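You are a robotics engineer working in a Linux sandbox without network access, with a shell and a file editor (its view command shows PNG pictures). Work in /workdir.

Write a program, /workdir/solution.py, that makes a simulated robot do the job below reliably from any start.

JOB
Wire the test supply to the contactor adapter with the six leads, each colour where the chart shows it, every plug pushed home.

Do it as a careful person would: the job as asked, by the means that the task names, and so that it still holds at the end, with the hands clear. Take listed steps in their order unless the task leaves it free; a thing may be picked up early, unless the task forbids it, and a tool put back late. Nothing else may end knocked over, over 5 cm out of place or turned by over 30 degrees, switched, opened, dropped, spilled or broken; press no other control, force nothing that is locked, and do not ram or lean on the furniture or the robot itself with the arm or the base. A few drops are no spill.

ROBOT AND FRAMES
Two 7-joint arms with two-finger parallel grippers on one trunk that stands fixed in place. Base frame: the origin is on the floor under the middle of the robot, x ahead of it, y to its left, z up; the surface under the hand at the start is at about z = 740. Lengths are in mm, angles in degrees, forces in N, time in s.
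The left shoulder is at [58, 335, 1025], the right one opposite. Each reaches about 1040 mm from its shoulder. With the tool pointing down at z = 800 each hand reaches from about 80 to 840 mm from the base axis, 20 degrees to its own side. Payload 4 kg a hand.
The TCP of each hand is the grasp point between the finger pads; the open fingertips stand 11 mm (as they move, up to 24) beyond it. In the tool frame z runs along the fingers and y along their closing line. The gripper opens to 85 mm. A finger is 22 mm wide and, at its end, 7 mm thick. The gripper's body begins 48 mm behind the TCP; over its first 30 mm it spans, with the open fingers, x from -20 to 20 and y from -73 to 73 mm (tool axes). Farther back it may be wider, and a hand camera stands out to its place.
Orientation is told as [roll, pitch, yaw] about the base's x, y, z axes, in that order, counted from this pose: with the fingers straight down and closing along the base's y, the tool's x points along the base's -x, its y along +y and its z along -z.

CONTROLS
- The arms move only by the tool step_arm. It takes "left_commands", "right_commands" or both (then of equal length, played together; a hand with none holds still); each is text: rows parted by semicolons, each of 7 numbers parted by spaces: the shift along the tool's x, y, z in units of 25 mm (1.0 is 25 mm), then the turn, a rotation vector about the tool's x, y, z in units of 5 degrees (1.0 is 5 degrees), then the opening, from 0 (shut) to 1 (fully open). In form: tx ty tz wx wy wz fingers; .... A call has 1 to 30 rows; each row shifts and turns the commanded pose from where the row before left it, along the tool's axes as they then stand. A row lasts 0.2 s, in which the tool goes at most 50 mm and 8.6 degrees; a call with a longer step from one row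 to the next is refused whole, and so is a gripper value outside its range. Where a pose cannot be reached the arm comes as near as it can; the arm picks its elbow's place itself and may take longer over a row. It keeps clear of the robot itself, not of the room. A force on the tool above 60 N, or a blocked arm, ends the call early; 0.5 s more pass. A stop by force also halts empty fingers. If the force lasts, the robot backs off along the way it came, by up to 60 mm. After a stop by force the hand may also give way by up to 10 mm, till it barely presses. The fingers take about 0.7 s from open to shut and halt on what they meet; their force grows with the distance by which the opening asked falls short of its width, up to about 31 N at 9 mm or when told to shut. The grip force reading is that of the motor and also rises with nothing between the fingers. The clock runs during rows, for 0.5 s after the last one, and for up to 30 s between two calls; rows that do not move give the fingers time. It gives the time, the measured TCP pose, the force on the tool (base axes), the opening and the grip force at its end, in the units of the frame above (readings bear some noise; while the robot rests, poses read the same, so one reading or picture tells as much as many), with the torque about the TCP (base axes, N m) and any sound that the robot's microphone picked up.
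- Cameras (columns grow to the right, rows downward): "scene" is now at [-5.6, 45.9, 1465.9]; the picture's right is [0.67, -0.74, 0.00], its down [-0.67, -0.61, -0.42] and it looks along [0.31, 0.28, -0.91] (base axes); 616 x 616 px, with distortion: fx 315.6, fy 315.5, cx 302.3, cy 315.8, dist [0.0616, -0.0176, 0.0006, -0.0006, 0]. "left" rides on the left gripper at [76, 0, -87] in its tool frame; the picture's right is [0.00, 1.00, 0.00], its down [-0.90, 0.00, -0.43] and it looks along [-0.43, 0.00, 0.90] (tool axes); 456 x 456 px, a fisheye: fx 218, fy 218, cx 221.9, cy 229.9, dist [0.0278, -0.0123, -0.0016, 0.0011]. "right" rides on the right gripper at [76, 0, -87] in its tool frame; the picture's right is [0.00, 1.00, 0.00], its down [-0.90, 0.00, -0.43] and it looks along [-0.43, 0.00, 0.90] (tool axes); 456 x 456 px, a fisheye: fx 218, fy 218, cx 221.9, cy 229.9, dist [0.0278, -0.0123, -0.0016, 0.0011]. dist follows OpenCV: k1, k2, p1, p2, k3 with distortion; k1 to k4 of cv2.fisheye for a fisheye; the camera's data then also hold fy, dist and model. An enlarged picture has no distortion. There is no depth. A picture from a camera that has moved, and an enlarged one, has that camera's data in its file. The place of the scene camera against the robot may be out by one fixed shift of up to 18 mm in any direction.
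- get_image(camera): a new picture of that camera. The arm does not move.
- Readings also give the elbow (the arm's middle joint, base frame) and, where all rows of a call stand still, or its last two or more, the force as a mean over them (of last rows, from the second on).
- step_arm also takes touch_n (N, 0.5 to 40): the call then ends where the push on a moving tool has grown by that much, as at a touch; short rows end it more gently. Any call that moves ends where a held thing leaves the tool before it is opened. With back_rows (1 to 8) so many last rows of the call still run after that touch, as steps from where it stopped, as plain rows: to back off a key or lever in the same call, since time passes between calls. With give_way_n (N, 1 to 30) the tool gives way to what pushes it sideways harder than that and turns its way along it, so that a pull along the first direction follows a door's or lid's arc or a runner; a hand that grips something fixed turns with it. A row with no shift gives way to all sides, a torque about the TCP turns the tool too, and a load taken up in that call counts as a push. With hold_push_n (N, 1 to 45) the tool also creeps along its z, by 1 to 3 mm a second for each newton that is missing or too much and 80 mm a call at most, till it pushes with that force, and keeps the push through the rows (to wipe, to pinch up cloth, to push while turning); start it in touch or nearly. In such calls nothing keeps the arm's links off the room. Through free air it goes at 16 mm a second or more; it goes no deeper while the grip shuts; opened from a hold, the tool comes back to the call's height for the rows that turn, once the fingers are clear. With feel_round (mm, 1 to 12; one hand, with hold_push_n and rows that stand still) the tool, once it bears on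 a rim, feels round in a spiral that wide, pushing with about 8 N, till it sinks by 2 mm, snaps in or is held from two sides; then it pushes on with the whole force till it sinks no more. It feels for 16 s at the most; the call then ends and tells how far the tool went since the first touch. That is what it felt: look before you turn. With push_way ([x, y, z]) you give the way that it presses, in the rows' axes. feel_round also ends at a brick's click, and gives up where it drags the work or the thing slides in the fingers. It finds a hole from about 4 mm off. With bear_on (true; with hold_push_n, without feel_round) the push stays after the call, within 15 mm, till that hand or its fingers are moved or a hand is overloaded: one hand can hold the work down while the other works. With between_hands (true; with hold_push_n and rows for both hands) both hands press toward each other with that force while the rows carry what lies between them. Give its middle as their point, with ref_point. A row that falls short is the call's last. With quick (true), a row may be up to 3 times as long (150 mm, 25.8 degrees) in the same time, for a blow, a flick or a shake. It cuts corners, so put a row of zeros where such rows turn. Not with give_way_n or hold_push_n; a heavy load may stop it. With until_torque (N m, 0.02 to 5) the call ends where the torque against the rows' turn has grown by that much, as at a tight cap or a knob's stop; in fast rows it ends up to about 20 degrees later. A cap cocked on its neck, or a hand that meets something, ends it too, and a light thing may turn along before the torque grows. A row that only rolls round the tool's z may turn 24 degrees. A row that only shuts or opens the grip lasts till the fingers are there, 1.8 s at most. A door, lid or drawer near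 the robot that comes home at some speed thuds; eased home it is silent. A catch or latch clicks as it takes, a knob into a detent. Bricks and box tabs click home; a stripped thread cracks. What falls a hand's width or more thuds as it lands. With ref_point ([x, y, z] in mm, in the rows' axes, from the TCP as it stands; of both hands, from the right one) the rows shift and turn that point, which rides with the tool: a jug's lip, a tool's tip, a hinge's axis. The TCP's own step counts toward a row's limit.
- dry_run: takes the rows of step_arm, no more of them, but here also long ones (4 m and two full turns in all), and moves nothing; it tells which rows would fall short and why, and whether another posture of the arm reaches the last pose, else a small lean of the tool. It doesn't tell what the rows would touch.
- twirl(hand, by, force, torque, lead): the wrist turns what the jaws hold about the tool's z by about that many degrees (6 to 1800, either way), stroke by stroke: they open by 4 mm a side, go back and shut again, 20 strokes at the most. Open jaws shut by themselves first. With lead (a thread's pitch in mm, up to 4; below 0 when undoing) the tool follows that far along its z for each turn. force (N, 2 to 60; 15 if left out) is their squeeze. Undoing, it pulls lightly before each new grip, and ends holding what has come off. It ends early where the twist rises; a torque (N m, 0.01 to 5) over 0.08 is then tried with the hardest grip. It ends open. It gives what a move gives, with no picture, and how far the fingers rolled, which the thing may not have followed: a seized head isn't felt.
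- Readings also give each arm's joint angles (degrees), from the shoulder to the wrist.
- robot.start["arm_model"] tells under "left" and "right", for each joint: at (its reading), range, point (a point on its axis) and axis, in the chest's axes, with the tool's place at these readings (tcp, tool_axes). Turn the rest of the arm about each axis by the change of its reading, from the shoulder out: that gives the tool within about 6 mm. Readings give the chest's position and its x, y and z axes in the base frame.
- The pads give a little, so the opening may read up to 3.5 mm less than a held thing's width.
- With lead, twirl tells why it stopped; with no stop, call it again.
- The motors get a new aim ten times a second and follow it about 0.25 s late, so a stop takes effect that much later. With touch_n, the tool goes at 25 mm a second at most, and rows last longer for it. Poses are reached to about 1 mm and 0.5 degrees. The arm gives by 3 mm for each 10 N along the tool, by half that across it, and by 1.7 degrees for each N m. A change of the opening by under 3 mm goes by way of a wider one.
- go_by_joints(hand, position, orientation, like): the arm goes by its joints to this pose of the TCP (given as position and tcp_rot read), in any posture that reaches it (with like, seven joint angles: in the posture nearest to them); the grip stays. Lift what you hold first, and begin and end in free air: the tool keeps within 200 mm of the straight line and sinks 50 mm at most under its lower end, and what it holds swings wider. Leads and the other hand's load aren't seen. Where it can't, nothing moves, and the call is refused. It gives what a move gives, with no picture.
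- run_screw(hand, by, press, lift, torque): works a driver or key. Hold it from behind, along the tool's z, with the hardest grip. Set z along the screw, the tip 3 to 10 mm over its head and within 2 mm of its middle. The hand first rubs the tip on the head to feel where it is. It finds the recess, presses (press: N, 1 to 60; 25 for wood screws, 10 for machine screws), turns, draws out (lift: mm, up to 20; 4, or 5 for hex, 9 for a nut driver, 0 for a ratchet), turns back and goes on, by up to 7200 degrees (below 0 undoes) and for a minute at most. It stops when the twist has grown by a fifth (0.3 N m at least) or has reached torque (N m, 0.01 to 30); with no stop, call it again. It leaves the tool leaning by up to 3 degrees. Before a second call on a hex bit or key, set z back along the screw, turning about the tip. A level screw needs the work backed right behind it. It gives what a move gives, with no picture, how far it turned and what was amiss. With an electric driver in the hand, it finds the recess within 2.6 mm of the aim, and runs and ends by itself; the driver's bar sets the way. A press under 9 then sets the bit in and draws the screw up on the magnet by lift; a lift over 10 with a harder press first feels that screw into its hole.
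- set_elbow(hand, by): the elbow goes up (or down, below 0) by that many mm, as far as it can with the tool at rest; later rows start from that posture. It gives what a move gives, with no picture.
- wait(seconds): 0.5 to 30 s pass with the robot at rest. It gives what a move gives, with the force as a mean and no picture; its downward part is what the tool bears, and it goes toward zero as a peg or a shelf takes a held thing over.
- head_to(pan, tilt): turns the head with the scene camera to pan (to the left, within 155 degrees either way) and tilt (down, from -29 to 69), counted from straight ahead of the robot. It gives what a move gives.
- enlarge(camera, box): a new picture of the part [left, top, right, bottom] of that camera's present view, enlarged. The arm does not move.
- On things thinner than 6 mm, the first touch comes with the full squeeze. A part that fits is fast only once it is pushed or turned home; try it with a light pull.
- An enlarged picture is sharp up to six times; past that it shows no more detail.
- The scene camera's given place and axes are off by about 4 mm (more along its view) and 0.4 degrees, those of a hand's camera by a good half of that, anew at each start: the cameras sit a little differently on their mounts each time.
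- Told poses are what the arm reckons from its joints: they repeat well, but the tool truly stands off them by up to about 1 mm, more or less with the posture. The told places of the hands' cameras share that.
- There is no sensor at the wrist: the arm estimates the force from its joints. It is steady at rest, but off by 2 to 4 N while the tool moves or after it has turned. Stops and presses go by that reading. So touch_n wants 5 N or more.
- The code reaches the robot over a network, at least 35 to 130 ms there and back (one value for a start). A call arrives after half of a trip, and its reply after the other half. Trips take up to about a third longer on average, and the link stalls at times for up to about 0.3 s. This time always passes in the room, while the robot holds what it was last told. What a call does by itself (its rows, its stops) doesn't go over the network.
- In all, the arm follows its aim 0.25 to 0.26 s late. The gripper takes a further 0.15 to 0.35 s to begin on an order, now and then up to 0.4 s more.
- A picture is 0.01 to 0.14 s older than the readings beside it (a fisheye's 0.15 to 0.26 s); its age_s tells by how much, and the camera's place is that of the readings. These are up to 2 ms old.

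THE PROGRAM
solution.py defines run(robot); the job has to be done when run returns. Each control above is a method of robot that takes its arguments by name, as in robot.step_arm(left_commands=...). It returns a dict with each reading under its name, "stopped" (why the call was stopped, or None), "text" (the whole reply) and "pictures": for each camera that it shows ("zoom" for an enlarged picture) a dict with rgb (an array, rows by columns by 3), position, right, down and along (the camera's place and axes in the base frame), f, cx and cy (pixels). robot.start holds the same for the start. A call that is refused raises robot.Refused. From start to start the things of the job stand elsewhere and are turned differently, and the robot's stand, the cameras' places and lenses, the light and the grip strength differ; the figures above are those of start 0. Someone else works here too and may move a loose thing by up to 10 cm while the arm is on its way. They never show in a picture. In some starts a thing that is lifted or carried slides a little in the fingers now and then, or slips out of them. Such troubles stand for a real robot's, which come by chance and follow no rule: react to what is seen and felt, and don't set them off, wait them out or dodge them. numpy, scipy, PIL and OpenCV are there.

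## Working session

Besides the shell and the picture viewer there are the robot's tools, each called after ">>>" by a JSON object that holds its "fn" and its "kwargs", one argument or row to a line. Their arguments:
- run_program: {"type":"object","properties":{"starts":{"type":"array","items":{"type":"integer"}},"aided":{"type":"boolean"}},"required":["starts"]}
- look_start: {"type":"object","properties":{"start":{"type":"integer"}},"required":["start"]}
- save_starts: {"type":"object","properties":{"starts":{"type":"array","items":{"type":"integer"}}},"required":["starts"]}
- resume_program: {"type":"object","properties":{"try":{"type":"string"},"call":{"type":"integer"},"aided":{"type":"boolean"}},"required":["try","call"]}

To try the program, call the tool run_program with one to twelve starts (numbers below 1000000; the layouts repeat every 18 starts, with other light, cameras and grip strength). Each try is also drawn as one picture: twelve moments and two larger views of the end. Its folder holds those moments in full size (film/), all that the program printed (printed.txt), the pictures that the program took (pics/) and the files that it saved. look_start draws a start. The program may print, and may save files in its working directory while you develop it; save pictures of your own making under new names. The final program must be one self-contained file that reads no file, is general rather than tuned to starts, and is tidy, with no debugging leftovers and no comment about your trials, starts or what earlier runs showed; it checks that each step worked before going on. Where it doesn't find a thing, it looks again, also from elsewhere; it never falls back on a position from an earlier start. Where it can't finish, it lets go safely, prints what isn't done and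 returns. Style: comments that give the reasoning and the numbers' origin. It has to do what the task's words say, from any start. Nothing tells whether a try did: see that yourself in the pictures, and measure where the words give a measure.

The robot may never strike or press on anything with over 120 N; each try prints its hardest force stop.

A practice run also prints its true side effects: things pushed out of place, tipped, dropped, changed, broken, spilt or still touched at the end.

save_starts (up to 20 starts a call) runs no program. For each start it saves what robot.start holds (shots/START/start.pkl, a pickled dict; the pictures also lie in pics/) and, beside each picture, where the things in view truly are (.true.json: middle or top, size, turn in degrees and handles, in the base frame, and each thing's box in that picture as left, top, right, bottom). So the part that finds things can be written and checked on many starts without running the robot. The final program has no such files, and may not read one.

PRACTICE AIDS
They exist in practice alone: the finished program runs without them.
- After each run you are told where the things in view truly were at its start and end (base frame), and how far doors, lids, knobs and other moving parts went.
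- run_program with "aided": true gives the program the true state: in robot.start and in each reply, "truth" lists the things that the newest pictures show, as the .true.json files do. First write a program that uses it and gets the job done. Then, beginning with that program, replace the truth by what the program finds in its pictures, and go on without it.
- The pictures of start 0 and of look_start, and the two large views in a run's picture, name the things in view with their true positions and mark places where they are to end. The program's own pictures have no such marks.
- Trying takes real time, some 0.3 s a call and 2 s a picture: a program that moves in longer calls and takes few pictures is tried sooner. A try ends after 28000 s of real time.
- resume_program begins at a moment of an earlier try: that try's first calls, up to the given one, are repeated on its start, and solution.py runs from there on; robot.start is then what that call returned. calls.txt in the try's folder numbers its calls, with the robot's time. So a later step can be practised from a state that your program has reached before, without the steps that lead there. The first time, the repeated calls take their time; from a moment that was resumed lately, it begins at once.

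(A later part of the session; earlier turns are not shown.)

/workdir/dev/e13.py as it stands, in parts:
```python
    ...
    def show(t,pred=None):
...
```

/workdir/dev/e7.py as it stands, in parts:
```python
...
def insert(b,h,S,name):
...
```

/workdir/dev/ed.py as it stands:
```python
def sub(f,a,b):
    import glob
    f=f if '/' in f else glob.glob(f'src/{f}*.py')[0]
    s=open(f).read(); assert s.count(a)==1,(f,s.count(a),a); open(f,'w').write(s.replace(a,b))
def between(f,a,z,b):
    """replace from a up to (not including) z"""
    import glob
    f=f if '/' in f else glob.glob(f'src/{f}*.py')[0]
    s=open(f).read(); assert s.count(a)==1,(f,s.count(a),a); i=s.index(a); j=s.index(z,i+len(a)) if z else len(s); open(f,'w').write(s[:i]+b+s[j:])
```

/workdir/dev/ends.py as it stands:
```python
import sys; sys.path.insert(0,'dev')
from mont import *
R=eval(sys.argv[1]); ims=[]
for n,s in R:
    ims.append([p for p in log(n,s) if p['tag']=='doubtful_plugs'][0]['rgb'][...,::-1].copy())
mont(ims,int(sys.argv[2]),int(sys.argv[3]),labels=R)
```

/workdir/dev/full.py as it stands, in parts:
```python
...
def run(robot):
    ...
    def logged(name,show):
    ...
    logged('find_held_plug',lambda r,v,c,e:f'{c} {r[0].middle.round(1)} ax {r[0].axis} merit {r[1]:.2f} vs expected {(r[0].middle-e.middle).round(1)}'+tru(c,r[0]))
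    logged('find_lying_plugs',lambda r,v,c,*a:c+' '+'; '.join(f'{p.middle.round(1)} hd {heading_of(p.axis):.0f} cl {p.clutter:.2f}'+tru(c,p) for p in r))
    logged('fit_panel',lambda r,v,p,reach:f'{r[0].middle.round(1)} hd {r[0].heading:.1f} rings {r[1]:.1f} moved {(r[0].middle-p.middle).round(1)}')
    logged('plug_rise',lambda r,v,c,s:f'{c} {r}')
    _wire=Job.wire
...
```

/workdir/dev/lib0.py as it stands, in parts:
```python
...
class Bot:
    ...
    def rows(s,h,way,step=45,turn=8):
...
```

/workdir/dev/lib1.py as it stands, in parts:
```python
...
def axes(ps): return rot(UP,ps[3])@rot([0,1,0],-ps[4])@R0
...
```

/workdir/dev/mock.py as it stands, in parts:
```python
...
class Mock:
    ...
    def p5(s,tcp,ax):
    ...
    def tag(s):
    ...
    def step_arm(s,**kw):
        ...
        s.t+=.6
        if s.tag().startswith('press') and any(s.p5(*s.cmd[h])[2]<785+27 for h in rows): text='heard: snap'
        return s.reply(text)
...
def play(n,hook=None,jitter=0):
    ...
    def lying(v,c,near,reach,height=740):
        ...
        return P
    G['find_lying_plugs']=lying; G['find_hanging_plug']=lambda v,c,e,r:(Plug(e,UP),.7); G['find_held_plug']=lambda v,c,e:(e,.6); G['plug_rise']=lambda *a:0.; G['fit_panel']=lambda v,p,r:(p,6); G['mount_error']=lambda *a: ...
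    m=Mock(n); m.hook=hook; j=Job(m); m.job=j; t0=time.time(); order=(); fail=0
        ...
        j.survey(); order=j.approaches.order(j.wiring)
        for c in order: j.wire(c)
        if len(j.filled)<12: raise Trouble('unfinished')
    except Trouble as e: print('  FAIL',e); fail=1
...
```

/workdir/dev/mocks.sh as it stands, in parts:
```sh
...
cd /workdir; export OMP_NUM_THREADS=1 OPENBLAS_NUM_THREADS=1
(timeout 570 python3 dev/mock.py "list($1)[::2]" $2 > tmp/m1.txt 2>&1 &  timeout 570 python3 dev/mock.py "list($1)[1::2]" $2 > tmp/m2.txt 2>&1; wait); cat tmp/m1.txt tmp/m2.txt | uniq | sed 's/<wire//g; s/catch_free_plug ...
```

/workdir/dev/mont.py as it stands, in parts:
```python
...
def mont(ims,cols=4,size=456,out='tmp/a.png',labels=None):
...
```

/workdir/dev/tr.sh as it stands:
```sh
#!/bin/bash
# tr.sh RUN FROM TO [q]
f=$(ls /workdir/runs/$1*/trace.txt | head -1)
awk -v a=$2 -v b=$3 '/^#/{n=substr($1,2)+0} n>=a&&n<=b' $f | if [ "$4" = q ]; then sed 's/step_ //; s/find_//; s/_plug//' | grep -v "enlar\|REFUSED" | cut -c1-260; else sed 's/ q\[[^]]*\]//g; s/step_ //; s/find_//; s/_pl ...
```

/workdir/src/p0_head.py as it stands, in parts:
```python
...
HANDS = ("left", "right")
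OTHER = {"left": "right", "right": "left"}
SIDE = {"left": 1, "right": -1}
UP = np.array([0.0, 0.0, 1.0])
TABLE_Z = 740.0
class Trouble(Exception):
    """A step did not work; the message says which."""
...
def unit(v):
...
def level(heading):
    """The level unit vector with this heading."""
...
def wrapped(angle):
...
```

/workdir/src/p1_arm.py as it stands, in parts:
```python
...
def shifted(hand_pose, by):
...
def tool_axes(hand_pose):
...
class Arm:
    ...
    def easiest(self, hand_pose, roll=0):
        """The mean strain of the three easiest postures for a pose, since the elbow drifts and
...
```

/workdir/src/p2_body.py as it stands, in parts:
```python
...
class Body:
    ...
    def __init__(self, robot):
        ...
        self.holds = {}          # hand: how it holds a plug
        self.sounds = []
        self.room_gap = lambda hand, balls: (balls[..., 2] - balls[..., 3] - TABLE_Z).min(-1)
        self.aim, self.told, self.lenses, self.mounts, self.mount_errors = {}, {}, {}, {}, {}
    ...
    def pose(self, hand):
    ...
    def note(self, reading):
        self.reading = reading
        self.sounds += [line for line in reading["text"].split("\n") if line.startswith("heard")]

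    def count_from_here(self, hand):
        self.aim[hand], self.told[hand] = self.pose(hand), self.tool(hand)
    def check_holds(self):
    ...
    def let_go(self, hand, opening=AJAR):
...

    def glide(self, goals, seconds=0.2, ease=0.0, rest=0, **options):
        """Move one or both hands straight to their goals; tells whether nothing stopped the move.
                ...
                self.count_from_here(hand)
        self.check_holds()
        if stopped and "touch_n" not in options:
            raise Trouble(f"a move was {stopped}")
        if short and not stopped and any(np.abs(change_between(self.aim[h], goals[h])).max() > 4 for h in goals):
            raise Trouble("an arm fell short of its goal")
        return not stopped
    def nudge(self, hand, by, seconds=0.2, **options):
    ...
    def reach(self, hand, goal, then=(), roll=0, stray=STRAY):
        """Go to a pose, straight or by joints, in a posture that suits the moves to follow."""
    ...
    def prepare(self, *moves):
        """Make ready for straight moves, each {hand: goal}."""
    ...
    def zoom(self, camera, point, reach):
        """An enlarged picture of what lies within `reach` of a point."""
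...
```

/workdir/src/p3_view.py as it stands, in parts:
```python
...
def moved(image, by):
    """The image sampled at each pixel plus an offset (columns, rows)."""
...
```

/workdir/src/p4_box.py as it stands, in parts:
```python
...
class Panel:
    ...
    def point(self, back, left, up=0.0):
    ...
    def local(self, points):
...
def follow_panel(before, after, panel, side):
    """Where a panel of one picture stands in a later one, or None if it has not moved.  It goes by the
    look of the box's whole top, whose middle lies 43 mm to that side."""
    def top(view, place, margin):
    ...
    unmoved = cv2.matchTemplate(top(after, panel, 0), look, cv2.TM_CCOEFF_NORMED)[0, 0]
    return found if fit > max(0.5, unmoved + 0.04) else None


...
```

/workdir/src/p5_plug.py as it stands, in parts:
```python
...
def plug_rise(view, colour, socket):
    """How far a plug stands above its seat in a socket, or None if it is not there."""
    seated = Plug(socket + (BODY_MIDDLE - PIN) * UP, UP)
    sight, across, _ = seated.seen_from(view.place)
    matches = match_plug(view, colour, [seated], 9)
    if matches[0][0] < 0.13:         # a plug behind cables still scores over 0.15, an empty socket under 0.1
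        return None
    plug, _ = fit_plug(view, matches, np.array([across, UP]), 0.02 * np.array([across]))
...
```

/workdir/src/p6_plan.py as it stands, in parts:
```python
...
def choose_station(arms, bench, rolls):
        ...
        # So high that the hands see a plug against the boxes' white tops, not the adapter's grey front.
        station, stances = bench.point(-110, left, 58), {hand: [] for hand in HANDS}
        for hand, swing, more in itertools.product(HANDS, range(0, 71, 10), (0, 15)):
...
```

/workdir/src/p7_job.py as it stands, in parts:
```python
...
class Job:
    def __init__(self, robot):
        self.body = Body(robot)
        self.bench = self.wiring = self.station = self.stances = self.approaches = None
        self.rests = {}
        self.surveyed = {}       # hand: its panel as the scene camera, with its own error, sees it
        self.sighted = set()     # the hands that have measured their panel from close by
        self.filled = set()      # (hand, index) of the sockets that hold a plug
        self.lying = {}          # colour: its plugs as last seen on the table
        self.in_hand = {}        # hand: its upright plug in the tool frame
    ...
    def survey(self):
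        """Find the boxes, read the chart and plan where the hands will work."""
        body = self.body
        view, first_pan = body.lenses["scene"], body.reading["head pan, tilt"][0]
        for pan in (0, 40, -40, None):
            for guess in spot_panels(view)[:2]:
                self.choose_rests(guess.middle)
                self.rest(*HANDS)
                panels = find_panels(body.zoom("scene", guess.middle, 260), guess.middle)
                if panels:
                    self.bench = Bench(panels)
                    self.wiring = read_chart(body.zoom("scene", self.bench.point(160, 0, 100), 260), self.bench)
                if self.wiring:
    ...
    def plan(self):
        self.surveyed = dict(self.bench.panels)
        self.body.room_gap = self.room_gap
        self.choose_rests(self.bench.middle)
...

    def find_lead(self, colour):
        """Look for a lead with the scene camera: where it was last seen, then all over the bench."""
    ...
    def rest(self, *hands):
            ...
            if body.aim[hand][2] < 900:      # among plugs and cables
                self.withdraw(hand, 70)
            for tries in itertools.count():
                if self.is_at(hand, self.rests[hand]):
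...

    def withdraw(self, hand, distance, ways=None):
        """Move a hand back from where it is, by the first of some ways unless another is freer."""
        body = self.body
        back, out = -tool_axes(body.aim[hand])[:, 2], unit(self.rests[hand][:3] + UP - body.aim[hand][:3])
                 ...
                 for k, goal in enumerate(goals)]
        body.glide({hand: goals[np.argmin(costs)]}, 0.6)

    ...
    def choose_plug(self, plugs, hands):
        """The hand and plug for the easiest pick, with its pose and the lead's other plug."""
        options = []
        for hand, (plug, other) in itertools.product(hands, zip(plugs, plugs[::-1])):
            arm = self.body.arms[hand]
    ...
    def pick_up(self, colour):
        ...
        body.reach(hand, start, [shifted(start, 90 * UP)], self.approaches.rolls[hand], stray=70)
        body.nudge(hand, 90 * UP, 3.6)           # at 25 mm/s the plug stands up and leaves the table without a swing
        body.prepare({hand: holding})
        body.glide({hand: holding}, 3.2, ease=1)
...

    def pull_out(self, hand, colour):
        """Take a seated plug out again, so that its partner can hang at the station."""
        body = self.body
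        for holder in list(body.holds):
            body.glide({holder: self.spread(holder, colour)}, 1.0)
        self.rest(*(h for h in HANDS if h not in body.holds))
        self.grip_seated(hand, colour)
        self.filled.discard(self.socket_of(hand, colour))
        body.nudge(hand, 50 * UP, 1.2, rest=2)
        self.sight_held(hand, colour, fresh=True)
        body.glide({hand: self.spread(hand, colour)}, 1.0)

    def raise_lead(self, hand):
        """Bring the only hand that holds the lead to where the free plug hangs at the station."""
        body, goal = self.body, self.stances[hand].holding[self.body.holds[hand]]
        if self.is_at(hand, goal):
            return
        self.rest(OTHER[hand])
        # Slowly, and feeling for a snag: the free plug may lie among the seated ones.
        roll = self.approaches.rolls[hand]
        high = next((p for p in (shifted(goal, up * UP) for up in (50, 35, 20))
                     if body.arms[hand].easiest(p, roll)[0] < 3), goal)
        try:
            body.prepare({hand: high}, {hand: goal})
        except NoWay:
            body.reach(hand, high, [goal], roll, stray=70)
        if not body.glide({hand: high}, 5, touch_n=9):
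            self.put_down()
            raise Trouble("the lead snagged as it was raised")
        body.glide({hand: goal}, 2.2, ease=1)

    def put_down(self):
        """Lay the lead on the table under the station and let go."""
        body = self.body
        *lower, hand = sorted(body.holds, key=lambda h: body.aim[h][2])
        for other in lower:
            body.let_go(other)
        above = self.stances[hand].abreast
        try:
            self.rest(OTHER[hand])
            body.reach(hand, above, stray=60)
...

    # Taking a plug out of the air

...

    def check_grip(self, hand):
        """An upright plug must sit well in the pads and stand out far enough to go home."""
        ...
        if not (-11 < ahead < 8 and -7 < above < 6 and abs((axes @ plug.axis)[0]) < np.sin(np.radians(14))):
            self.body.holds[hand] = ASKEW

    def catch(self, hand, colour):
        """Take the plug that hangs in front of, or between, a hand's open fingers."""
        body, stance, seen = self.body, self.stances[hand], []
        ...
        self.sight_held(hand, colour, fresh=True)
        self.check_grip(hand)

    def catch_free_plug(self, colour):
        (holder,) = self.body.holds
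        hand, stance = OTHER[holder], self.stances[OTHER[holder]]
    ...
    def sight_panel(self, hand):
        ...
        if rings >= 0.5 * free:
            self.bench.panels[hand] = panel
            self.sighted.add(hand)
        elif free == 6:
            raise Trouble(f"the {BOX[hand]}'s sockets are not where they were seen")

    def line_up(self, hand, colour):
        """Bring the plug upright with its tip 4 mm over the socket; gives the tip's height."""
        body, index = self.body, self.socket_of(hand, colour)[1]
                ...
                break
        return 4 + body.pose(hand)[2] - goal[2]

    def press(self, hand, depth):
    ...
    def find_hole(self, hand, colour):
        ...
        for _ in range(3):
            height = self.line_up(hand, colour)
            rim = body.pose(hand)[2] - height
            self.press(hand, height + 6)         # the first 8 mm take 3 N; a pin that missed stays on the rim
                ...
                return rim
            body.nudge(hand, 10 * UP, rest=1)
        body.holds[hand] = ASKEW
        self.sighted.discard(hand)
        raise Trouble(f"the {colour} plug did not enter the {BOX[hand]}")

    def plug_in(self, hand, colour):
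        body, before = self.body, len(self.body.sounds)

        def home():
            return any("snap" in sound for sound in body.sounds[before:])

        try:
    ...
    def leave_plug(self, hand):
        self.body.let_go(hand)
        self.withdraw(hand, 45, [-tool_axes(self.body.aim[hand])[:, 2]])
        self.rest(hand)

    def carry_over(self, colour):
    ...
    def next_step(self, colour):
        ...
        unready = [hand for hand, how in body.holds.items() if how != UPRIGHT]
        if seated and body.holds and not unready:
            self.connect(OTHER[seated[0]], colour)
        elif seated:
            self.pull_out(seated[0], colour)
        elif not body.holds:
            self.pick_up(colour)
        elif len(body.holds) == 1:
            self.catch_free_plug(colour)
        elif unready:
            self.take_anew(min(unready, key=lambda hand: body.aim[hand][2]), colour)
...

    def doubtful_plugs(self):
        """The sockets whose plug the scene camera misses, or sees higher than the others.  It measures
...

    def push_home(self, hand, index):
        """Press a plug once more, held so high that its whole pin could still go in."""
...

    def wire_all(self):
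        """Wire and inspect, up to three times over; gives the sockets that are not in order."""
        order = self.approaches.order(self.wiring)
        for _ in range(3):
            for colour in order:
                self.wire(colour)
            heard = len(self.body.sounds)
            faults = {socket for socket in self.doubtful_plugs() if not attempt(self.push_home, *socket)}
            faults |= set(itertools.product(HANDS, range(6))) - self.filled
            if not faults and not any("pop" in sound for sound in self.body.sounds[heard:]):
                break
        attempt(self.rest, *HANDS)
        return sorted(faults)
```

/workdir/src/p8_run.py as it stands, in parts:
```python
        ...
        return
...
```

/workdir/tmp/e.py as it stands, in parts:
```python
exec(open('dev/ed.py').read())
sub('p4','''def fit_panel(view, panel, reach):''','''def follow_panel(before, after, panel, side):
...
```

```bash
cd /workdir && for r in runs/02[2-6]*; do echo $r $(grep -o "heard: [a-z, ;]*" $r/trace.txt | sort | uniq -c | tr '\n' ' '); done; grep -h "left the tool" runs/0*/trace.txt | cut -c1-120; grep "heard" runs/026_start34/trace.txt | sed 's/|.*heard/ /' | cut -c1-40 | tr '\n' ';'
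python3 - <<'E'
import sys; sys.path.insert(0,'dev')
from mont import *
mont([cv2.imread(f'shots/{s}/pics/000_scene.png')[20:420,60:560] for s in range(18)],5,380)
E
```

```text
runs/022_start2 12 heard: snap
runs/023_start12 12 heard: snap
runs/024_start3 4 heard: snap
runs/025_start14 11 heard: snap 1 heard: snap
runs/025_start3 12 heard: snap
runs/026_start19 10 heard: snap 2 heard: snap
runs/026_start22 11 heard: snap 1 heard: snap
runs/026_start34 5 heard: pop 11 heard: snap 2 heard: snap 2 heard: thud
runs/026_start35 12 heard: snap
#479 [1666|779.5] step_ nudge<press | l [548.4,28.5,825.2] [-40,-4] F[-1.3,1.0,1.1] w13.3 q[10,57,-55,113,110,66,56] !! 
>>> Setback: a move was stopped in row 3 (left hand): the held thing left the tool; the commanded pose is now the measur
#68 [224 : snap;#82 [271 : snap;#148 [478 : snap !! stopped in row 3 (ri;#160 [516 : snap;#206 [688 : snap !! stopped in row 3 (ri;#218 [735 : snap;#311 [1022 : snap;#324 [1066 : snap;#374 [1224 : snap;#387 [1275 : snap;#453 [1508 : snap;#466 [1594 : snap;#470 [1610 : pop;#500 [1742 : pop;#503 [1780 : thud;#527 [1860 : snap;#568 [2251 : pop;#570 [2260 : pop;#572 [2282 : pop;#1023 [3956 : thud;
```

View /workdir/tmp/a.png

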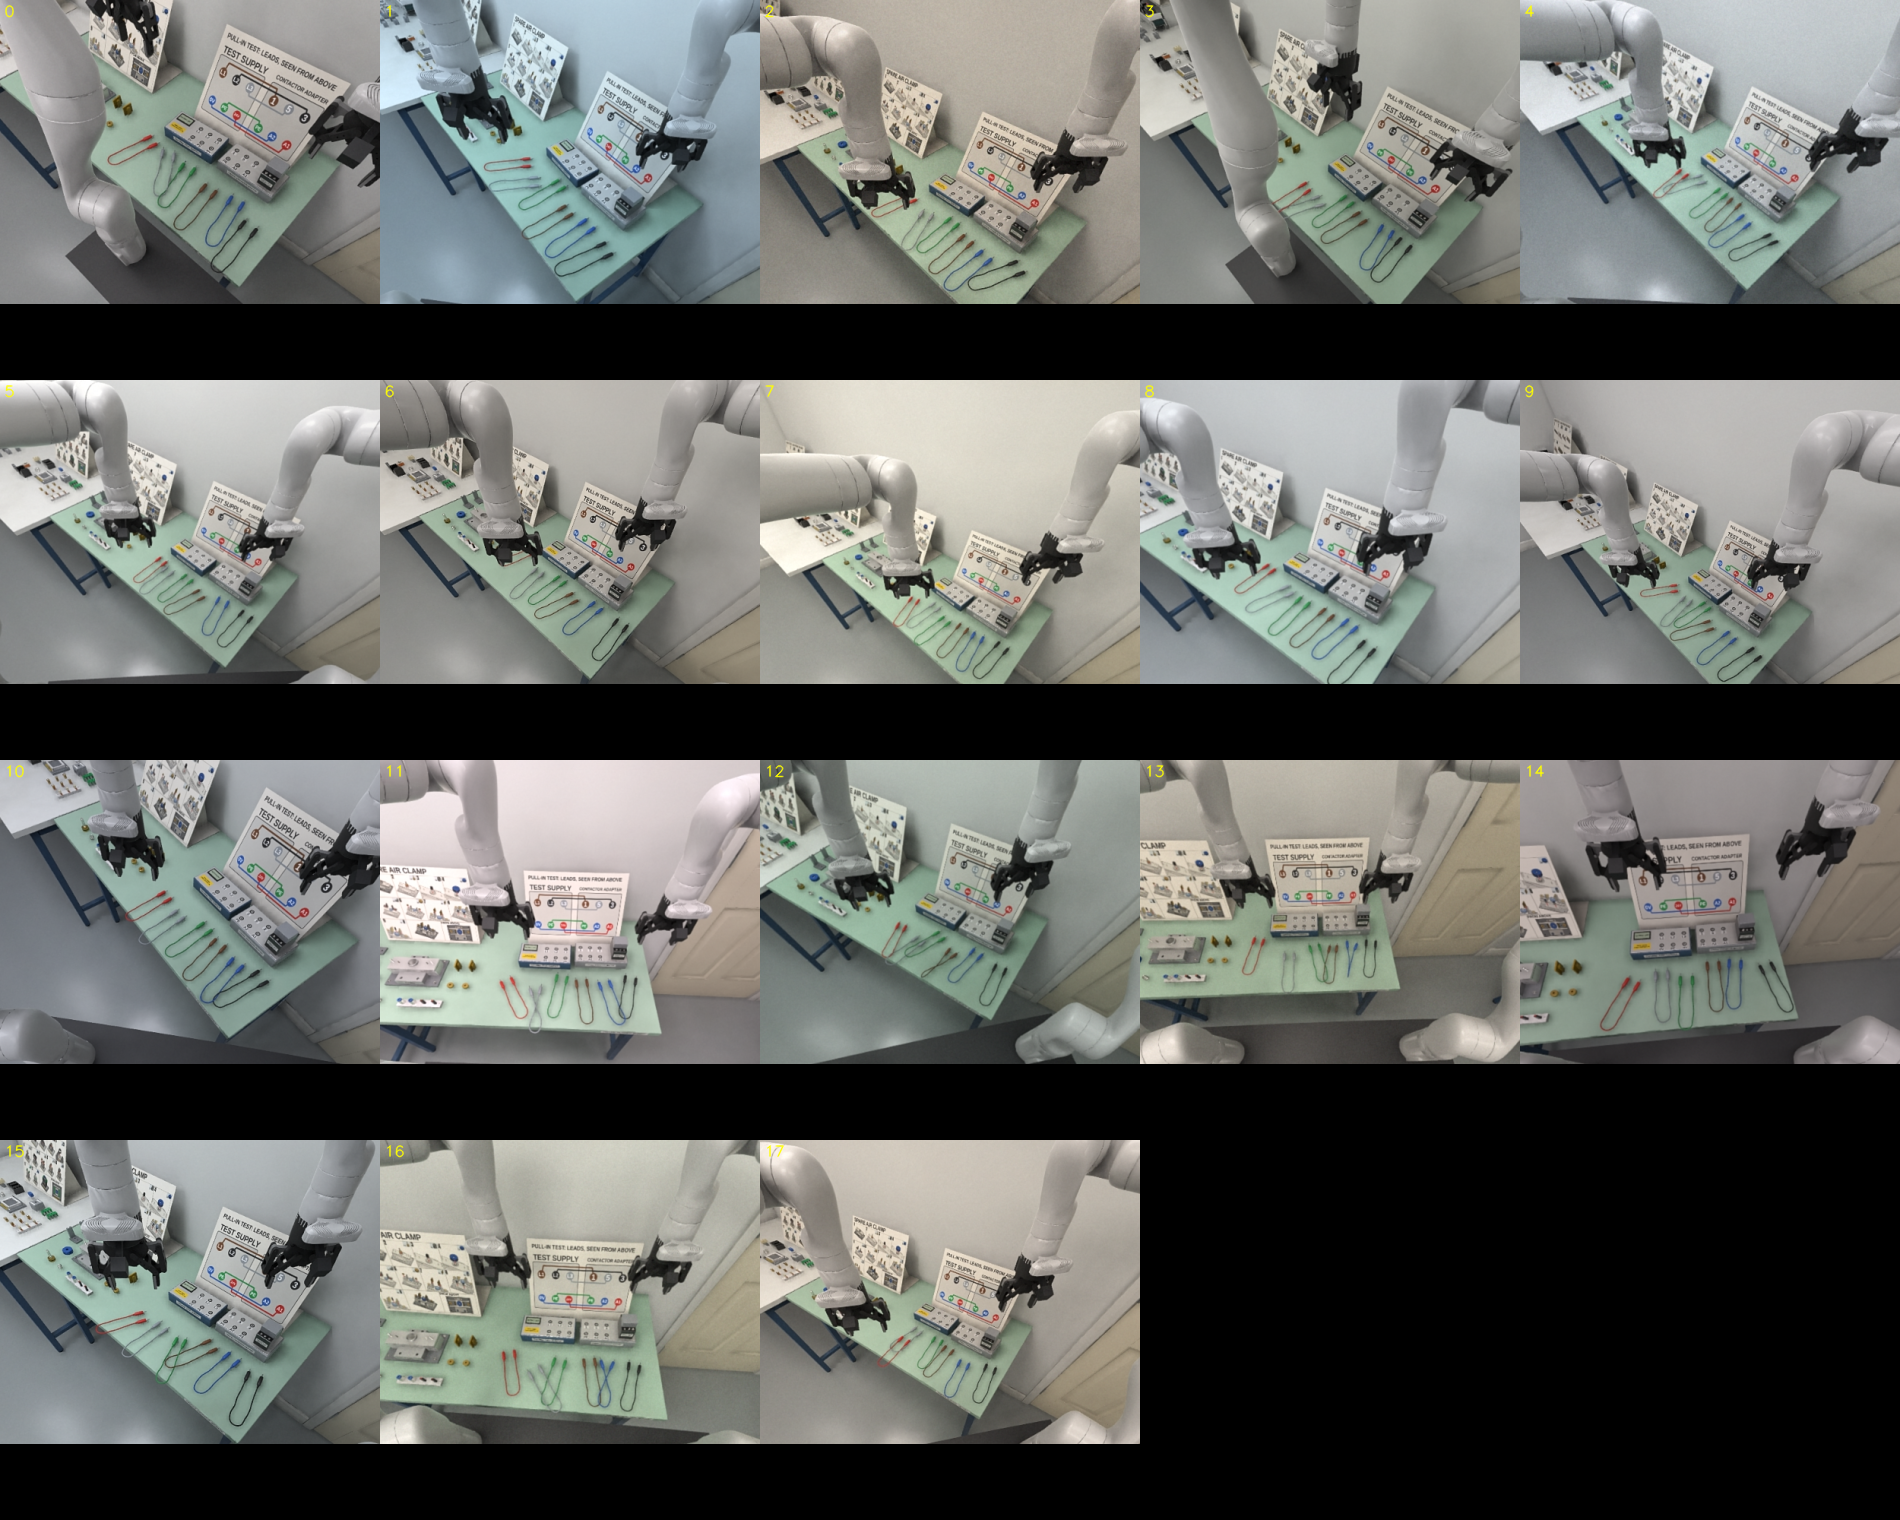

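```bash
cd /workdir && dev/tr.sh 026_start34 640 700 | grep "held\|hanging\|>>>\|grip" | cut -c1-130 | head -40
```

```text
      hanging green [413.7 -11.9 831.9] ax [0.08 0.16 0.98] merit 0.67 vs expected [-22.5 -12.4  -2.1] off [ 1.5 -0.3 -1. ]
      hanging green [393.2 -23.3 831.3] ax [-0.    0.21  0.98] merit 0.61 vs expected [-21.2 -12.9  -0.5] off [ 0.2  0.3 -1.6]
      hanging green [382.4 -27.7 832.6] ax [-0.01  0.19  0.98] merit 0.59 vs expected [-21.4 -11.8   1.2] off [ 0.4  0.9 -2.3]
      hanging green [377.4 -31.1 834.3] ax [-0.04  0.2   0.98] merit 0.60 vs expected [-19.3 -11.8   2.5] off [ 2.5  0.5 -1.7]
      hanging green [365.4 -37.6 838.2] ax [-0.05  0.17  0.98] merit 0.58 vs expected [-18.7 -12.    5.7] off [ 2.5  0.1 -1.7]
      hanging green [356.9 -42.1 841.1] ax [-0.03  0.15  0.99] merit 0.57 vs expected [-17.9 -11.6   6.2] off [ 2.9 -0.4 -1.9]
      hanging green [347.9 -46.9 845.1] ax [-0.08  0.16  0.98] merit 0.60 vs expected [-18.3 -11.6   7.4] off [ 2.  -0.3 -0.8]
      hanging green [339.1 -52.6 849.5] ax [-0.06  0.14  0.99] merit 0.61 vs expected [-17.2 -11.9   8.1] off [ 2.2  0.1 -1.5]
      hanging green [330.  -57.6 854.3] ax [-0.09  0.14  0.99] merit 0.57 vs expected [-17.4 -11.8   9.2] off [ 2.2  1.1 -1.7]
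#658 [1069.9] set_fingers<grip | l [330.0,-47.7,869.3] [-40,-19] F[1.4,0.0,-0.4] w12.2
      held green [327.6 -45.9 861.5] ax [-0.16  0.06  0.98] merit 0.52 vs expected [-10.9   4.8  12. ] off [ 0.9  1.  -1.5]
      hanging green [413.  -11.5 831.8] ax [0.08 0.17 0.98] merit 0.69 vs expected [-23.1 -11.9  -2.2] off [ 1.9  0.2 -2.1]
      hanging green [394.4 -22.8 830.4] ax [-0.01  0.19  0.98] merit 0.62 vs expected [-19.3 -12.8  -1.2] off [ 2.5  0.8 -1.5]
      hanging green [382.5 -28.1 832.5] ax [-0.01  0.2   0.98] merit 0.59 vs expected [-21.5 -12.6   1.5] off [ 1.5 -0.5 -1.5]
      hanging green [376.3 -31.2 835.1] ax [-0.05  0.19  0.98] merit 0.59 vs expected [-20.5 -12.1   3.6] off [ 2.4  0.4 -0.9]
      hanging green [365.1 -37.8 837.9] ax [-0.06  0.17  0.98] merit 0.53 vs expected [-19.1 -12.2   5.4] off [ 2.3 -0.1 -2.1]
      hanging green [356.7 -42.7 841.5] ax [-0.03  0.15  0.99] merit 0.60 vs expected [-17.7 -12.    6.5] off [ 2.7  0.  -1.5]
      hanging green [347.2 -47.7 845.7] ax [-0.07  0.16  0.98] merit 0.62 vs expected [-18.4 -12.    7.7] off [ 2.4  0.  -1.2]
      hanging green [338.4 -52.9 849.4] ax [-0.08  0.14  0.99] merit 0.61 vs expected [-17.4 -11.7   7.8] off [ 2.6  0.8 -1.6]
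      hanging green [329.8 -57.1 854.6] ax [-0.09  0.14  0.99] merit 0.58 vs expected [-17.1 -10.7   9.1] off [ 1.9  0.7 -1.4]
#680 [1090.8] set_fingers<grip | l [329.2,-48.1,868.9] [-40,-20] F[1.3,1.8,1.6] w12.2
      held green [326.9 -46.4 861.3] ax [-0.16  0.06  0.99] merit 0.55 vs expected [-10.8   4.7  12.1] off [ 1.3  1.5 -0.7]
      hanging green [412.6 -12.6 832.9] ax [0.08 0.17 0.98] merit 0.65 vs expected [-23.6 -13.   -1.1] off [ 1.4  0.1 -1.1]
      hanging green [393.8 -24.4 832.3] ax [-0.03  0.21  0.98] merit 0.61 vs expected [-19.5 -13.3  -0.4] off [ 2.8  0.2 -1.7]
      hanging green [383.4 -28.8 833.1] ax [-0.02  0.2   0.98] merit 0.60 vs expected [-20.  -12.    0.7] off [ 2.4 -0.2 -1.9]
      hanging green [376.6 -32.  835. ] ax [-0.05  0.2   0.98] merit 0.59 vs expected [-20.  -11.7   2.4] off [ 1.7  0.6 -1. ]
      hanging green [366.7 -38.4 838.4] ax [-0.06  0.17  0.98] merit 0.58 vs expected [-17.6 -11.8   5.2] off [ 2.8  0.3 -1.5]
      hanging green [357.1 -42.8 841.2] ax [-0.02  0.14  0.99] merit 0.55 vs expected [-18.  -11.5   5.8] off [ 3.2 -0.1 -1.8]
      hanging green [348.4 -48.5 845.5] ax [-0.06  0.16  0.99] merit 0.59 vs expected [-18.  -12.3   7.5] off [ 2.5  0.2 -1.4]
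      hanging green [339.6 -53.1 849.8] ax [-0.08  0.16  0.98] merit 0.61 vs expected [-17.4 -11.3   8.2] off [ 1.7  0.6 -1.2]
      hanging green [329.1 -57.3 854.3] ax [-0.11  0.16  0.98] merit 0.59 vs expected [-18.8 -10.6   8.9] off [ 1.4  1.3 -0.7]
```

```bash
cd /workdir && cp -r src keep/src_028 && python3 - <<'E'
exec(open('dev/ed.py').read())
# --- sounds by count
sub('p2','''        self.sounds = []
''','''        self.snapped = 0         # plugs home by ear: each snaps into its seat and pops out of it
''')
sub('p2','''        self.sounds += [line for line in reading["text"].split("\\n") if line.startswith("heard")]
''','''        self.snapped += sum(line.count("snap") - line.count("pop")
                            for line in reading["text"].split("\\n") if line.startswith("heard"))
''')
sub('p2','''    def glide(self, goals, seconds=0.2, ease=0.0, rest=0, **options):''','''    def glide(self, goals, seconds=0.2, ease=0.0, rest=0, resumed=False, **options):''')
sub('p2','''        self.check_holds()
        if stopped and "touch_n" not in options:
''','''        self.check_holds()
        if stopped and "left the tool" in stopped and not resumed:   # only a cable, since the plugs are held
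            return self.glide(goals, seconds, ease, rest, True, **options)
        if stopped and "touch_n" not in options:
''')
# --- boxes
sub('p4','''    """Where a panel of one picture stands in a later one, or None if it has not moved.  It goes by the
    look of the box's whole top, whose middle lies 43 mm to that side."""''','''    """Where a panel of one picture stands in a later one, or None if it does not show.  It goes by the
    look of the box's whole top, whose middle lies 43 mm to that side."""''')
sub('p4','''    return found if fit > max(0.5, unmoved + 0.04) else None
''','''    if fit < 0.5:
        return None
    return found if fit > unmoved + 0.04 else panel
''')
sub('p6','''    options = []
    for left in (-100, -50, 0, 50, 100):''','''    options, front = [], min(bench.local(panel.middle)[0] for panel in bench.panels.values())
    for left in (-100, -50, 0, 50, 100):''')
sub('p6','bench.point(-110, left, 58)','bench.point(front - 110, left, 58)')
sub('p7','''        self.bench = self.wiring = self.station = self.stances = self.approaches = None
        self.rests = {}
        self.surveyed = {}       # hand: its panel as the scene camera, with its own error, sees it
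''','''        self.bench = self.wiring = self.station = self.stances = self.approaches = None
        self.rests = {}
        self.first_sight = None  # the scene camera's picture of the bare boxes, and the panels in it
        self.surveyed = {}       # hand: its panel as the scene camera last saw it
        self.scene_errors = {}   # hand: how far from that its own camera finds the panel
''')
sub('p7','''                panels = find_panels(body.zoom("scene", guess.middle, 260), guess.middle)
                if panels:
                    self.bench = Bench(panels)
''','''                close = body.zoom("scene", guess.middle, 260)
                panels = find_panels(close, guess.middle)
                if panels:
                    self.bench, self.first_sight = Bench(panels), (close, panels)
                    self.surveyed = dict(self.bench.panels)
''')
sub('p7','''        self.surveyed = dict(self.bench.panels)
        self.body.room_gap''','''        self.body.room_gap''')
sub('p7','''    def find_lead(self, colour):''','''    def follow_boxes(self):
        """With the hands at rest, see whether a box has been shifted: they stand loose."""
        (before, panels), view = self.first_sight, self.body.zoom("scene", self.bench.middle, 260)
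        for hand, panel in zip(HANDS, panels):
            now = follow_panel(before, view, panel, SIDE[hand])
            if now and np.abs(now.sockets - self.surveyed[hand].sockets).max() > 5:
                self.surveyed[hand] = now
                self.bench.panels[hand] = Panel(now.middle + self.scene_errors.get(hand, 0), now.heading)
                self.sighted.discard(hand)
                self.plan()

    def find_lead(self, colour):''')
sub('p7','''            self.bench.panels[hand] = panel
            self.sighted.add(hand)
''','''            self.bench.panels[hand] = panel
            self.scene_errors.setdefault(hand, panel.middle - self.surveyed[hand].middle)
            self.sighted.add(hand)
''')
# --- getting clear
sub('p7','''                self.withdraw(hand, 70)
''','''                self.get_clear(hand)
''')
sub('p7','''    def withdraw(self, hand, distance, ways=None):
        """Move a hand back from where it is, by the first of some ways unless another is freer."""
''','''    def get_clear(self, hand):
        """Take an empty hand out from among the cables, feeling for a snag.

        A cable that has fallen over a knuckle slides off when the hand goes aside, away from the
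        other box.  A hand that only rose would draw it taut after 75 mm and pull its plug.
        """
        body = self.body
        over_boxes = self.bench.local(body.aim[hand][:3])[0] > self.bench.local(self.station)[0] + 55
        self.withdraw(hand, 40, [-tool_axes(body.aim[hand])[:, 2]])
        start, away = body.aim[hand], UP - 0.4 * self.bench.axes[0]
        swing = wrapped(start[3] - self.bench.heading)
        for side in SIDE[hand] * np.array([1, 0, 1 if body.holds else -1] if over_boxes else [0, 1]):
            aside = level(self.bench.heading + side * (100 + max(0, side * swing)))
            if not side or self.withdraw(hand, 85, [aside + k * away for k in (0.2, 0.5, 0.9, 1.5)], touch_n=6):
                if self.withdraw(hand, 65, touch_n=6):
                    return
            body.glide({hand: start}, 1.2)
        self.withdraw(hand, 110, [UP])       # pulled straight up, a plug comes out before its box is dragged

    def withdraw(self, hand, distance, ways=None, **options):
        """Move a hand back from where it is, by the first of some ways unless another is freer."""
''')
sub('p7','''        body.glide({hand: goals[np.argmin(costs)]}, 0.6)''','''        return body.glide({hand: goals[np.argmin(costs)]}, 0.6, **options)''')
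sub('p7','''        self.body.let_go(hand)
        self.withdraw(hand, 45, [-tool_axes(self.body.aim[hand])[:, 2]])
        self.rest(hand)
''','''        self.body.let_go(hand)
        self.rest(hand)
''')
# --- pick up, pull out, raise, put down
sub('p7','''        body = self.body
        self.rest(*HANDS)
        self.lying[colour] = self.find_lead(colour)
''','''        body = self.body
        self.lying[colour] = self.find_lead(colour)
''')
sub('p7','''        body.nudge(hand, 90 * UP, 3.6)           # at 25 mm/s the plug stands up and leaves the table without a swing
''','''        self.draw(hand, shifted(start, 90 * UP))
''')
between('p7','''    def pull_out(self''','''    # Taking a plug out of the air''','''    def pull_out(self, hand, colour):
        """Take a seated plug out again, so that its partner can hang at the station."""
        body = self.body
        for holder in list(body.holds):
            self.draw(holder, self.spread(holder, colour))
        self.rest(hand)
        self.grip_seated(hand, colour)
        self.filled.discard(self.socket_of(hand, colour))
        body.nudge(hand, 50 * UP, 1.2, rest=2)
        self.sight_held(hand, colour, fresh=True)
        self.draw(hand, self.spread(hand, colour) if len(body.holds) == 2 else self.over_socket(hand, colour, 90, 35))

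    def draw(self, hand, goal):
        """Move a hand with a lead at 25 mm/s, feeling for a snag.  So slowly, a lying plug also
        stands up and leaves the table without a swing."""
        body, way = self.body, (goal - self.body.aim[hand])[:3]
        if not body.glide({hand: goal}, min(5.0, np.linalg.norm(way) / 25), touch_n=7):
            body.nudge(hand, -min(30, (body.aim[hand] - goal)[:3] @ unit(way) + np.linalg.norm(way)) * unit(way))
            self.put_down()
            raise Trouble("the lead snagged")

    def raise_lead(self, hand):
        """Bring the only hand that holds the lead to where the free plug hangs at the station."""
        body, goal = self.body, self.stances[hand].holding[self.body.holds[hand]]
        if self.is_at(hand, goal):
            return
        self.rest(OTHER[hand])
        # By way of a higher place, since the free plug may lie among the seated ones.
        roll = self.approaches.rolls[hand]
        high = next((p for p in (shifted(goal, up * UP) for up in (50, 35, 20))
                     if body.arms[hand].easiest(p, roll)[0] < 3), goal)
        try:
            body.prepare({hand: high}, {hand: goal})
        except NoWay:
            body.reach(hand, high, [goal], roll, stray=70)
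        self.draw(hand, high)
        body.glide({hand: goal}, 2.2, ease=1)

    def put_down(self):
        """Lay the lead on the table under the station and let go."""
        body = self.body
        *lower, hand = sorted(body.holds, key=lambda h: body.aim[h][2])
        for other in lower:
            body.let_go(other)
        above = self.stances[hand].abreast
        try:
            self.rest(OTHER[hand])
            if self.bench.local(body.aim[hand][:3])[0] > self.bench.local(self.station)[0]:
                # From over the boxes, where the lead's other end may be fast, it goes low and gently.
                body.glide({hand: shifted(above, -70 * UP)}, touch_n=7)
            else:
                body.reach(hand, above, stray=60)
        finally:             # even from the wrong place, the lead is lowered rather than dropped
            if hand in body.holds:
                body.nudge(hand, (TABLE_Z + 45 - body.aim[hand][2]) * UP, touch_n=8)
                body.let_go(hand, 40)

''')
# --- line up
sub('p7','''        """Bring the plug upright with its tip 4 mm over the socket; gives the tip's height."""''',
'''        """Bring the plug upright with its tip 4 mm over the socket; gives the tip's height, and
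        whether any socket showed where it should."""''')
sub('p7','''        return 4 + body.pose(hand)[2] - goal[2]
''','''        return 4 + body.pose(hand)[2] - goal[2], rings > 0.6
''')
sub('p7','''            height = self.line_up(hand, colour)
''','''            height, in_place = self.line_up(hand, colour)
''')
sub('p7','''            body.nudge(hand, 10 * UP, rest=1)
        body.holds[hand] = ASKEW
''','''            body.nudge(hand, 10 * UP, rest=1)
            if not in_place:
                break
        else:
            body.holds[hand] = ASKEW
''')
sub('p7','''        body, before = self.body, len(self.body.sounds)

        def home():
            return any("snap" in sound for sound in body.sounds[before:])
''','''        body, before = self.body, self.body.snapped

        def home():
            return body.snapped > before
''')
# --- askew is a mishap
sub('p7','''    def check_grip(self, hand):''','''    def check_grip(self, hand, colour):''')
sub('p7','''            self.body.holds[hand] = ASKEW

    def catch(''','''            self.body.holds[hand] = ASKEW
            raise Trouble(f"the {colour} plug sits askew in the {hand} hand")

    def catch(''')
sub('p7','''        self.check_grip(hand)

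''','''        self.check_grip(hand, colour)

''')
sub('p7','''            self.check_grip(hand)
            if body.holds[hand] != UPRIGHT:
                raise Trouble(f"the {colour} plug slid in the {hand} hand")
''','''            self.check_grip(hand, colour)
''')
sub('p7','''        if seated and body.holds and not unready:
''','''        if not body.holds:
            self.rest(*HANDS)
            self.follow_boxes()
        if seated and body.holds and not unready:
''')
between('p7','''    def doubtful_plugs(self''','''    def push_home(self''','''    def inspect(self):
        """Press each plug again that the scene camera misses or sees higher than the others; gives the
        sockets where that failed."""
        body, failed = self.body, set()
        if attempt(self.rest, *HANDS):
            attempt(self.follow_boxes)
        view = body.zoom("scene", np.mean([panel.middle for panel in self.surveyed.values()], 0) + 15 * UP, 160)
        rises = {(hand, index): plug_rise(view, self.wiring[hand][index], self.surveyed[hand].sockets[index])
                 for hand, index in self.filled}
        usual = np.median([0, *filter(np.isfinite, rises.values())])
        for socket in sorted(rises, key=rises.get, reverse=True):
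            # A rise is good to 0.8 mm, or to 5 behind a cable.  Small ones count while a pop is unexplained.
            limit = 2 if body.snapped < len(self.filled) else 5
            if rises[socket] > usual + limit and not attempt(self.push_home, *socket):
                failed.add(socket)
        return failed

''')
between('p7','''    def wire_all(self''',None,'''    def wire_all(self):
        """Wire the leads, and inspect them after any pop and at the end; gives the sockets that are
        not in order."""
        body, failures = self.body, dict.fromkeys(self.approaches.order(self.wiring), 0)

        def to_do():
            return [colour for colour, count in failures.items() if count < 3 and not self.is_wired(colour)]

        for _ in range(8):
            body.snapped = len(self.filled)
            while to_do() and body.snapped >= len(self.filled):
                colour = min(to_do(), key=failures.get)
                self.wire(colour)
                failures[colour] += not self.is_wired(colour)
            failed = self.inspect()
            if not (failed or to_do() or body.snapped < len(self.filled)):
                break
        attempt(self.rest, *HANDS)
        return sorted(failed | set(itertools.product(HANDS, range(6))) - self.filled)


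''')
sub('p5','''or None if it is not there."""
    seated''','''or infinity if it is not there."""
    seated''')
sub('p5','''an empty socket under 0.1
        return None''','''an empty socket under 0.1
        return np.inf''')
sub('dev/mock.py',"G['mount_error']=","G['follow_panel']=lambda a,b,p,s:p; G['mount_error']=")
sub('dev/mock.py',"        for c in order: j.wire(c)\n","        j.wire_all()\n")
sub('dev/mock.py',"s.tag().startswith('press') and any(s.p5(*s.cmd[h])[2]<785+27 for h in rows)","s.tag().startswith('press') and any(s.p5(*s.cmd[h])[2]<785+27 and np.abs(rows[h][:,:3]).sum()>.1 for h in rows)")
sub('dev/full.py',"cl {p.clutter:.2f}","cl {p.clutter}")
sub('dev/full.py',"    logged('plug_rise'","    logged('follow_panel',lambda r,a,b,p,s:f'{s} '+('None' if r is None else f'{(r.middle-p.middle).round(1)} {r.heading-p.heading:.0f}'))\n    logged('plug_rise'")
sub('dev/ends.py',"=='doubtful_plugs'][0]"," in('doubtful_plugs','inspect')][-1]")
E
tail -c 200 src/p7_job.py | cat -A | tail -5; head -c 60 src/p8_run.py | cat -A; dev/mocks.sh "range(18)" 0
```

```text
                break$
        attempt(self.rest, *HANDS)$
        return sorted(failed | set(itertools.product(HANDS, range(6))) - self.filled)$
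$
$
def run(robot):$
    job = Job(robot)$
    if not attempt(job.0 21s cpu, sim 530, joints 9, pics 93 blac brow grey red gree blue [-113. -100.] [(-70, -70), (40, 40)] [-1, 1]
     {room: (3.5, withdraw<get_clear<rest<leave_plug<plug_in<connect<next_step:grey_all), -span: (-313.6, carry<take_anew<next_step:black_all)}
2 21s cpu, sim 518, joints 1, pics 93 blac grey red brow gree blue [-113.9    0. ] [(-20, -20), (30, 30)] [-1, 1]
     {room: (3.5, withdraw<get_clear<rest<leave_plug<plug_in<connect<next_step:black_all)}
4 21s cpu, sim 520, joints 0, pics 91 blac grey brow red gree blue [-110.4    0. ] [(-20, -20), (30, 30)] [-1, 1]
     {room: (3.5, withdraw<get_clear<rest<leave_plug<plug_in<connect<next_step:black_all)}
6 21s cpu, sim 513, joints 0, pics 93 blac grey red brow gree blue [-111.1    0. ] [(-30, -30), (20, 20)] [-1, 1]
     {room: (3.5, withdraw<get_clear<rest<leave_plug<plug_in<connect<next_step:black_all)}
8 20s cpu, sim 524, joints 2, pics 92 blac grey brow red gree blue [-110.  -50.] [(-20, -20), (30, 30)] [-1, 1]
     {room: (3.5, withdraw<get_clear<rest<leave_plug<plug_in<connect<next_step:black_all)}
10 21s cpu, sim 510, joints 1, pics 91 blac grey brow red gree blue [-116.4   -0. ] [(-30, -30), (20, 20)] [-1, 1]
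     {room: (3.5, withdraw<get_clear<rest<leave_plug<plug_in<connect<next_step:black_all)}
12 22s cpu, sim 544, joints 8, pics 91 blac grey brow red gree blue [-110.4    0. ] [(-10, -10), (40, 40)] [-1, 1]
     {room: (3.5, withdraw<get_clear<rest<leave_plug<plug_in<connect<next_step:black_all), -span: (-313.6, carry<take_anew<next_step:green_all)}
14 22s cpu, sim 521, joints 15, pics 93 blac grey brow gree blue red [-113.   -0.] [(-20, -35), (10, 25)] [1, 1]
     {arms: (15.4, travel<cfp<next_step:grey_all), room: (3.5, withdraw<get_clear<rest<leave_plug<plug_in<connect<next_step:black_all), -span: (-313.8, carry<take_anew<next_step:black_all)}
16 24s cpu, sim 545, joints 29, pics 93 blac grey brow gree blue red [-110.   -0.] [(-20, -35), (20, 20)] [1, 1]
     {room: (3.5, withdraw<get_clear<rest<leave_plug<plug_in<connect<next_step:black_all), -span: (-318.7, carry<take_anew<next_step:grey_all)}
1 20s cpu, sim 515, joints 1, pics 92 blac grey brow red gree blue [-111.4  -50. ] [(-20, -20), (40, 40)] [-1, 1]
     {room: (3.5, withdraw<get_clear<rest<leave_plug<plug_in<connect<next_step:black_all)}
3 20s cpu, sim 521, joints 6, pics 93 blac grey brow red gree blue [-115.  -50.] [(-70, -70), (40, 40)] [-1, 1]
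     {room: (3.5, withdraw<get_clear<rest<leave_plug<plug_in<connect<next_step:grey_all)}
5 21s cpu, sim 516, joints 1, pics 93 blac grey red brow gree blue [-114.2    0. ] [(-30, -30), (20, 20)] [-1, 1]
     {room: (3.5, withdraw<get_clear<rest<leave_plug<plug_in<connect<next_step:black_all)}
7 21s cpu, sim 516, joints 1, pics 91 blac grey red brow gree blue [-116.4    0. ] [(-20, -20), (30, 30)] [-1, 1]
     {room: (3.5, withdraw<get_clear<rest<leave_plug<plug_in<connect<next_step:black_all)}
9 22s cpu, sim 522, joints 9, pics 93 blac grey brow red gree blue [-116.7   -0. ] [(-30, -30), (20, 20)] [-1, 1]
     {arms: (24.8, travel<cfp<next_step:grey_all), -strain: (-6.2, pick_up<next_step:black_all), mast: (21.2, pick_up<next_step:black_all), room: (3.5, withdraw<get_clear<rest<leave_plug<plug_in<connect<next_step:black_all), -span: (-318.5, carry<take_anew<next_step:grey_all)}
11 21s cpu, sim 547, joints 14, pics 93 blac grey brow gree blue red [-117.5   -0. ] [(-20, -35), (20, 20)] [1, 1]
     {arms: (20.7, travel<cfp<next_step:brown_all), room: (3.5, withdraw<get_clear<rest<leave_plug<plug_in<connect<next_step:black_all)}
13 22s cpu, sim 551, joints 7, pics 93 blac grey brow gree blue red [-110.5   -0. ] [(-20, -20), (20, 20)] [1, 1]
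     {arms: (22.7, travel<cfp<next_step:green_all), room: (3.5, withdraw<get_clear<rest<leave_plug<plug_in<connect<next_step:black_all)}
15 22s cpu, sim 515, joints 1, pics 91 blac grey red brow gree blue [-115.3    0. ] [(-30, -30), (20, 20)] [-1, 1]
     {room: (3.5, withdraw<get_clear<rest<leave_plug<plug_in<connect<next_step:black_all)}
17 21s cpu, sim 533, joints 4, pics 91 blac grey red brow gree blue [-115.3  -50. ] [(-10, -10), (40, 40)] [-1, 1]
     {room: (3.5, withdraw<get_clear<rest<leave_plug<plug_in<connect<next_step:black_all)}
```

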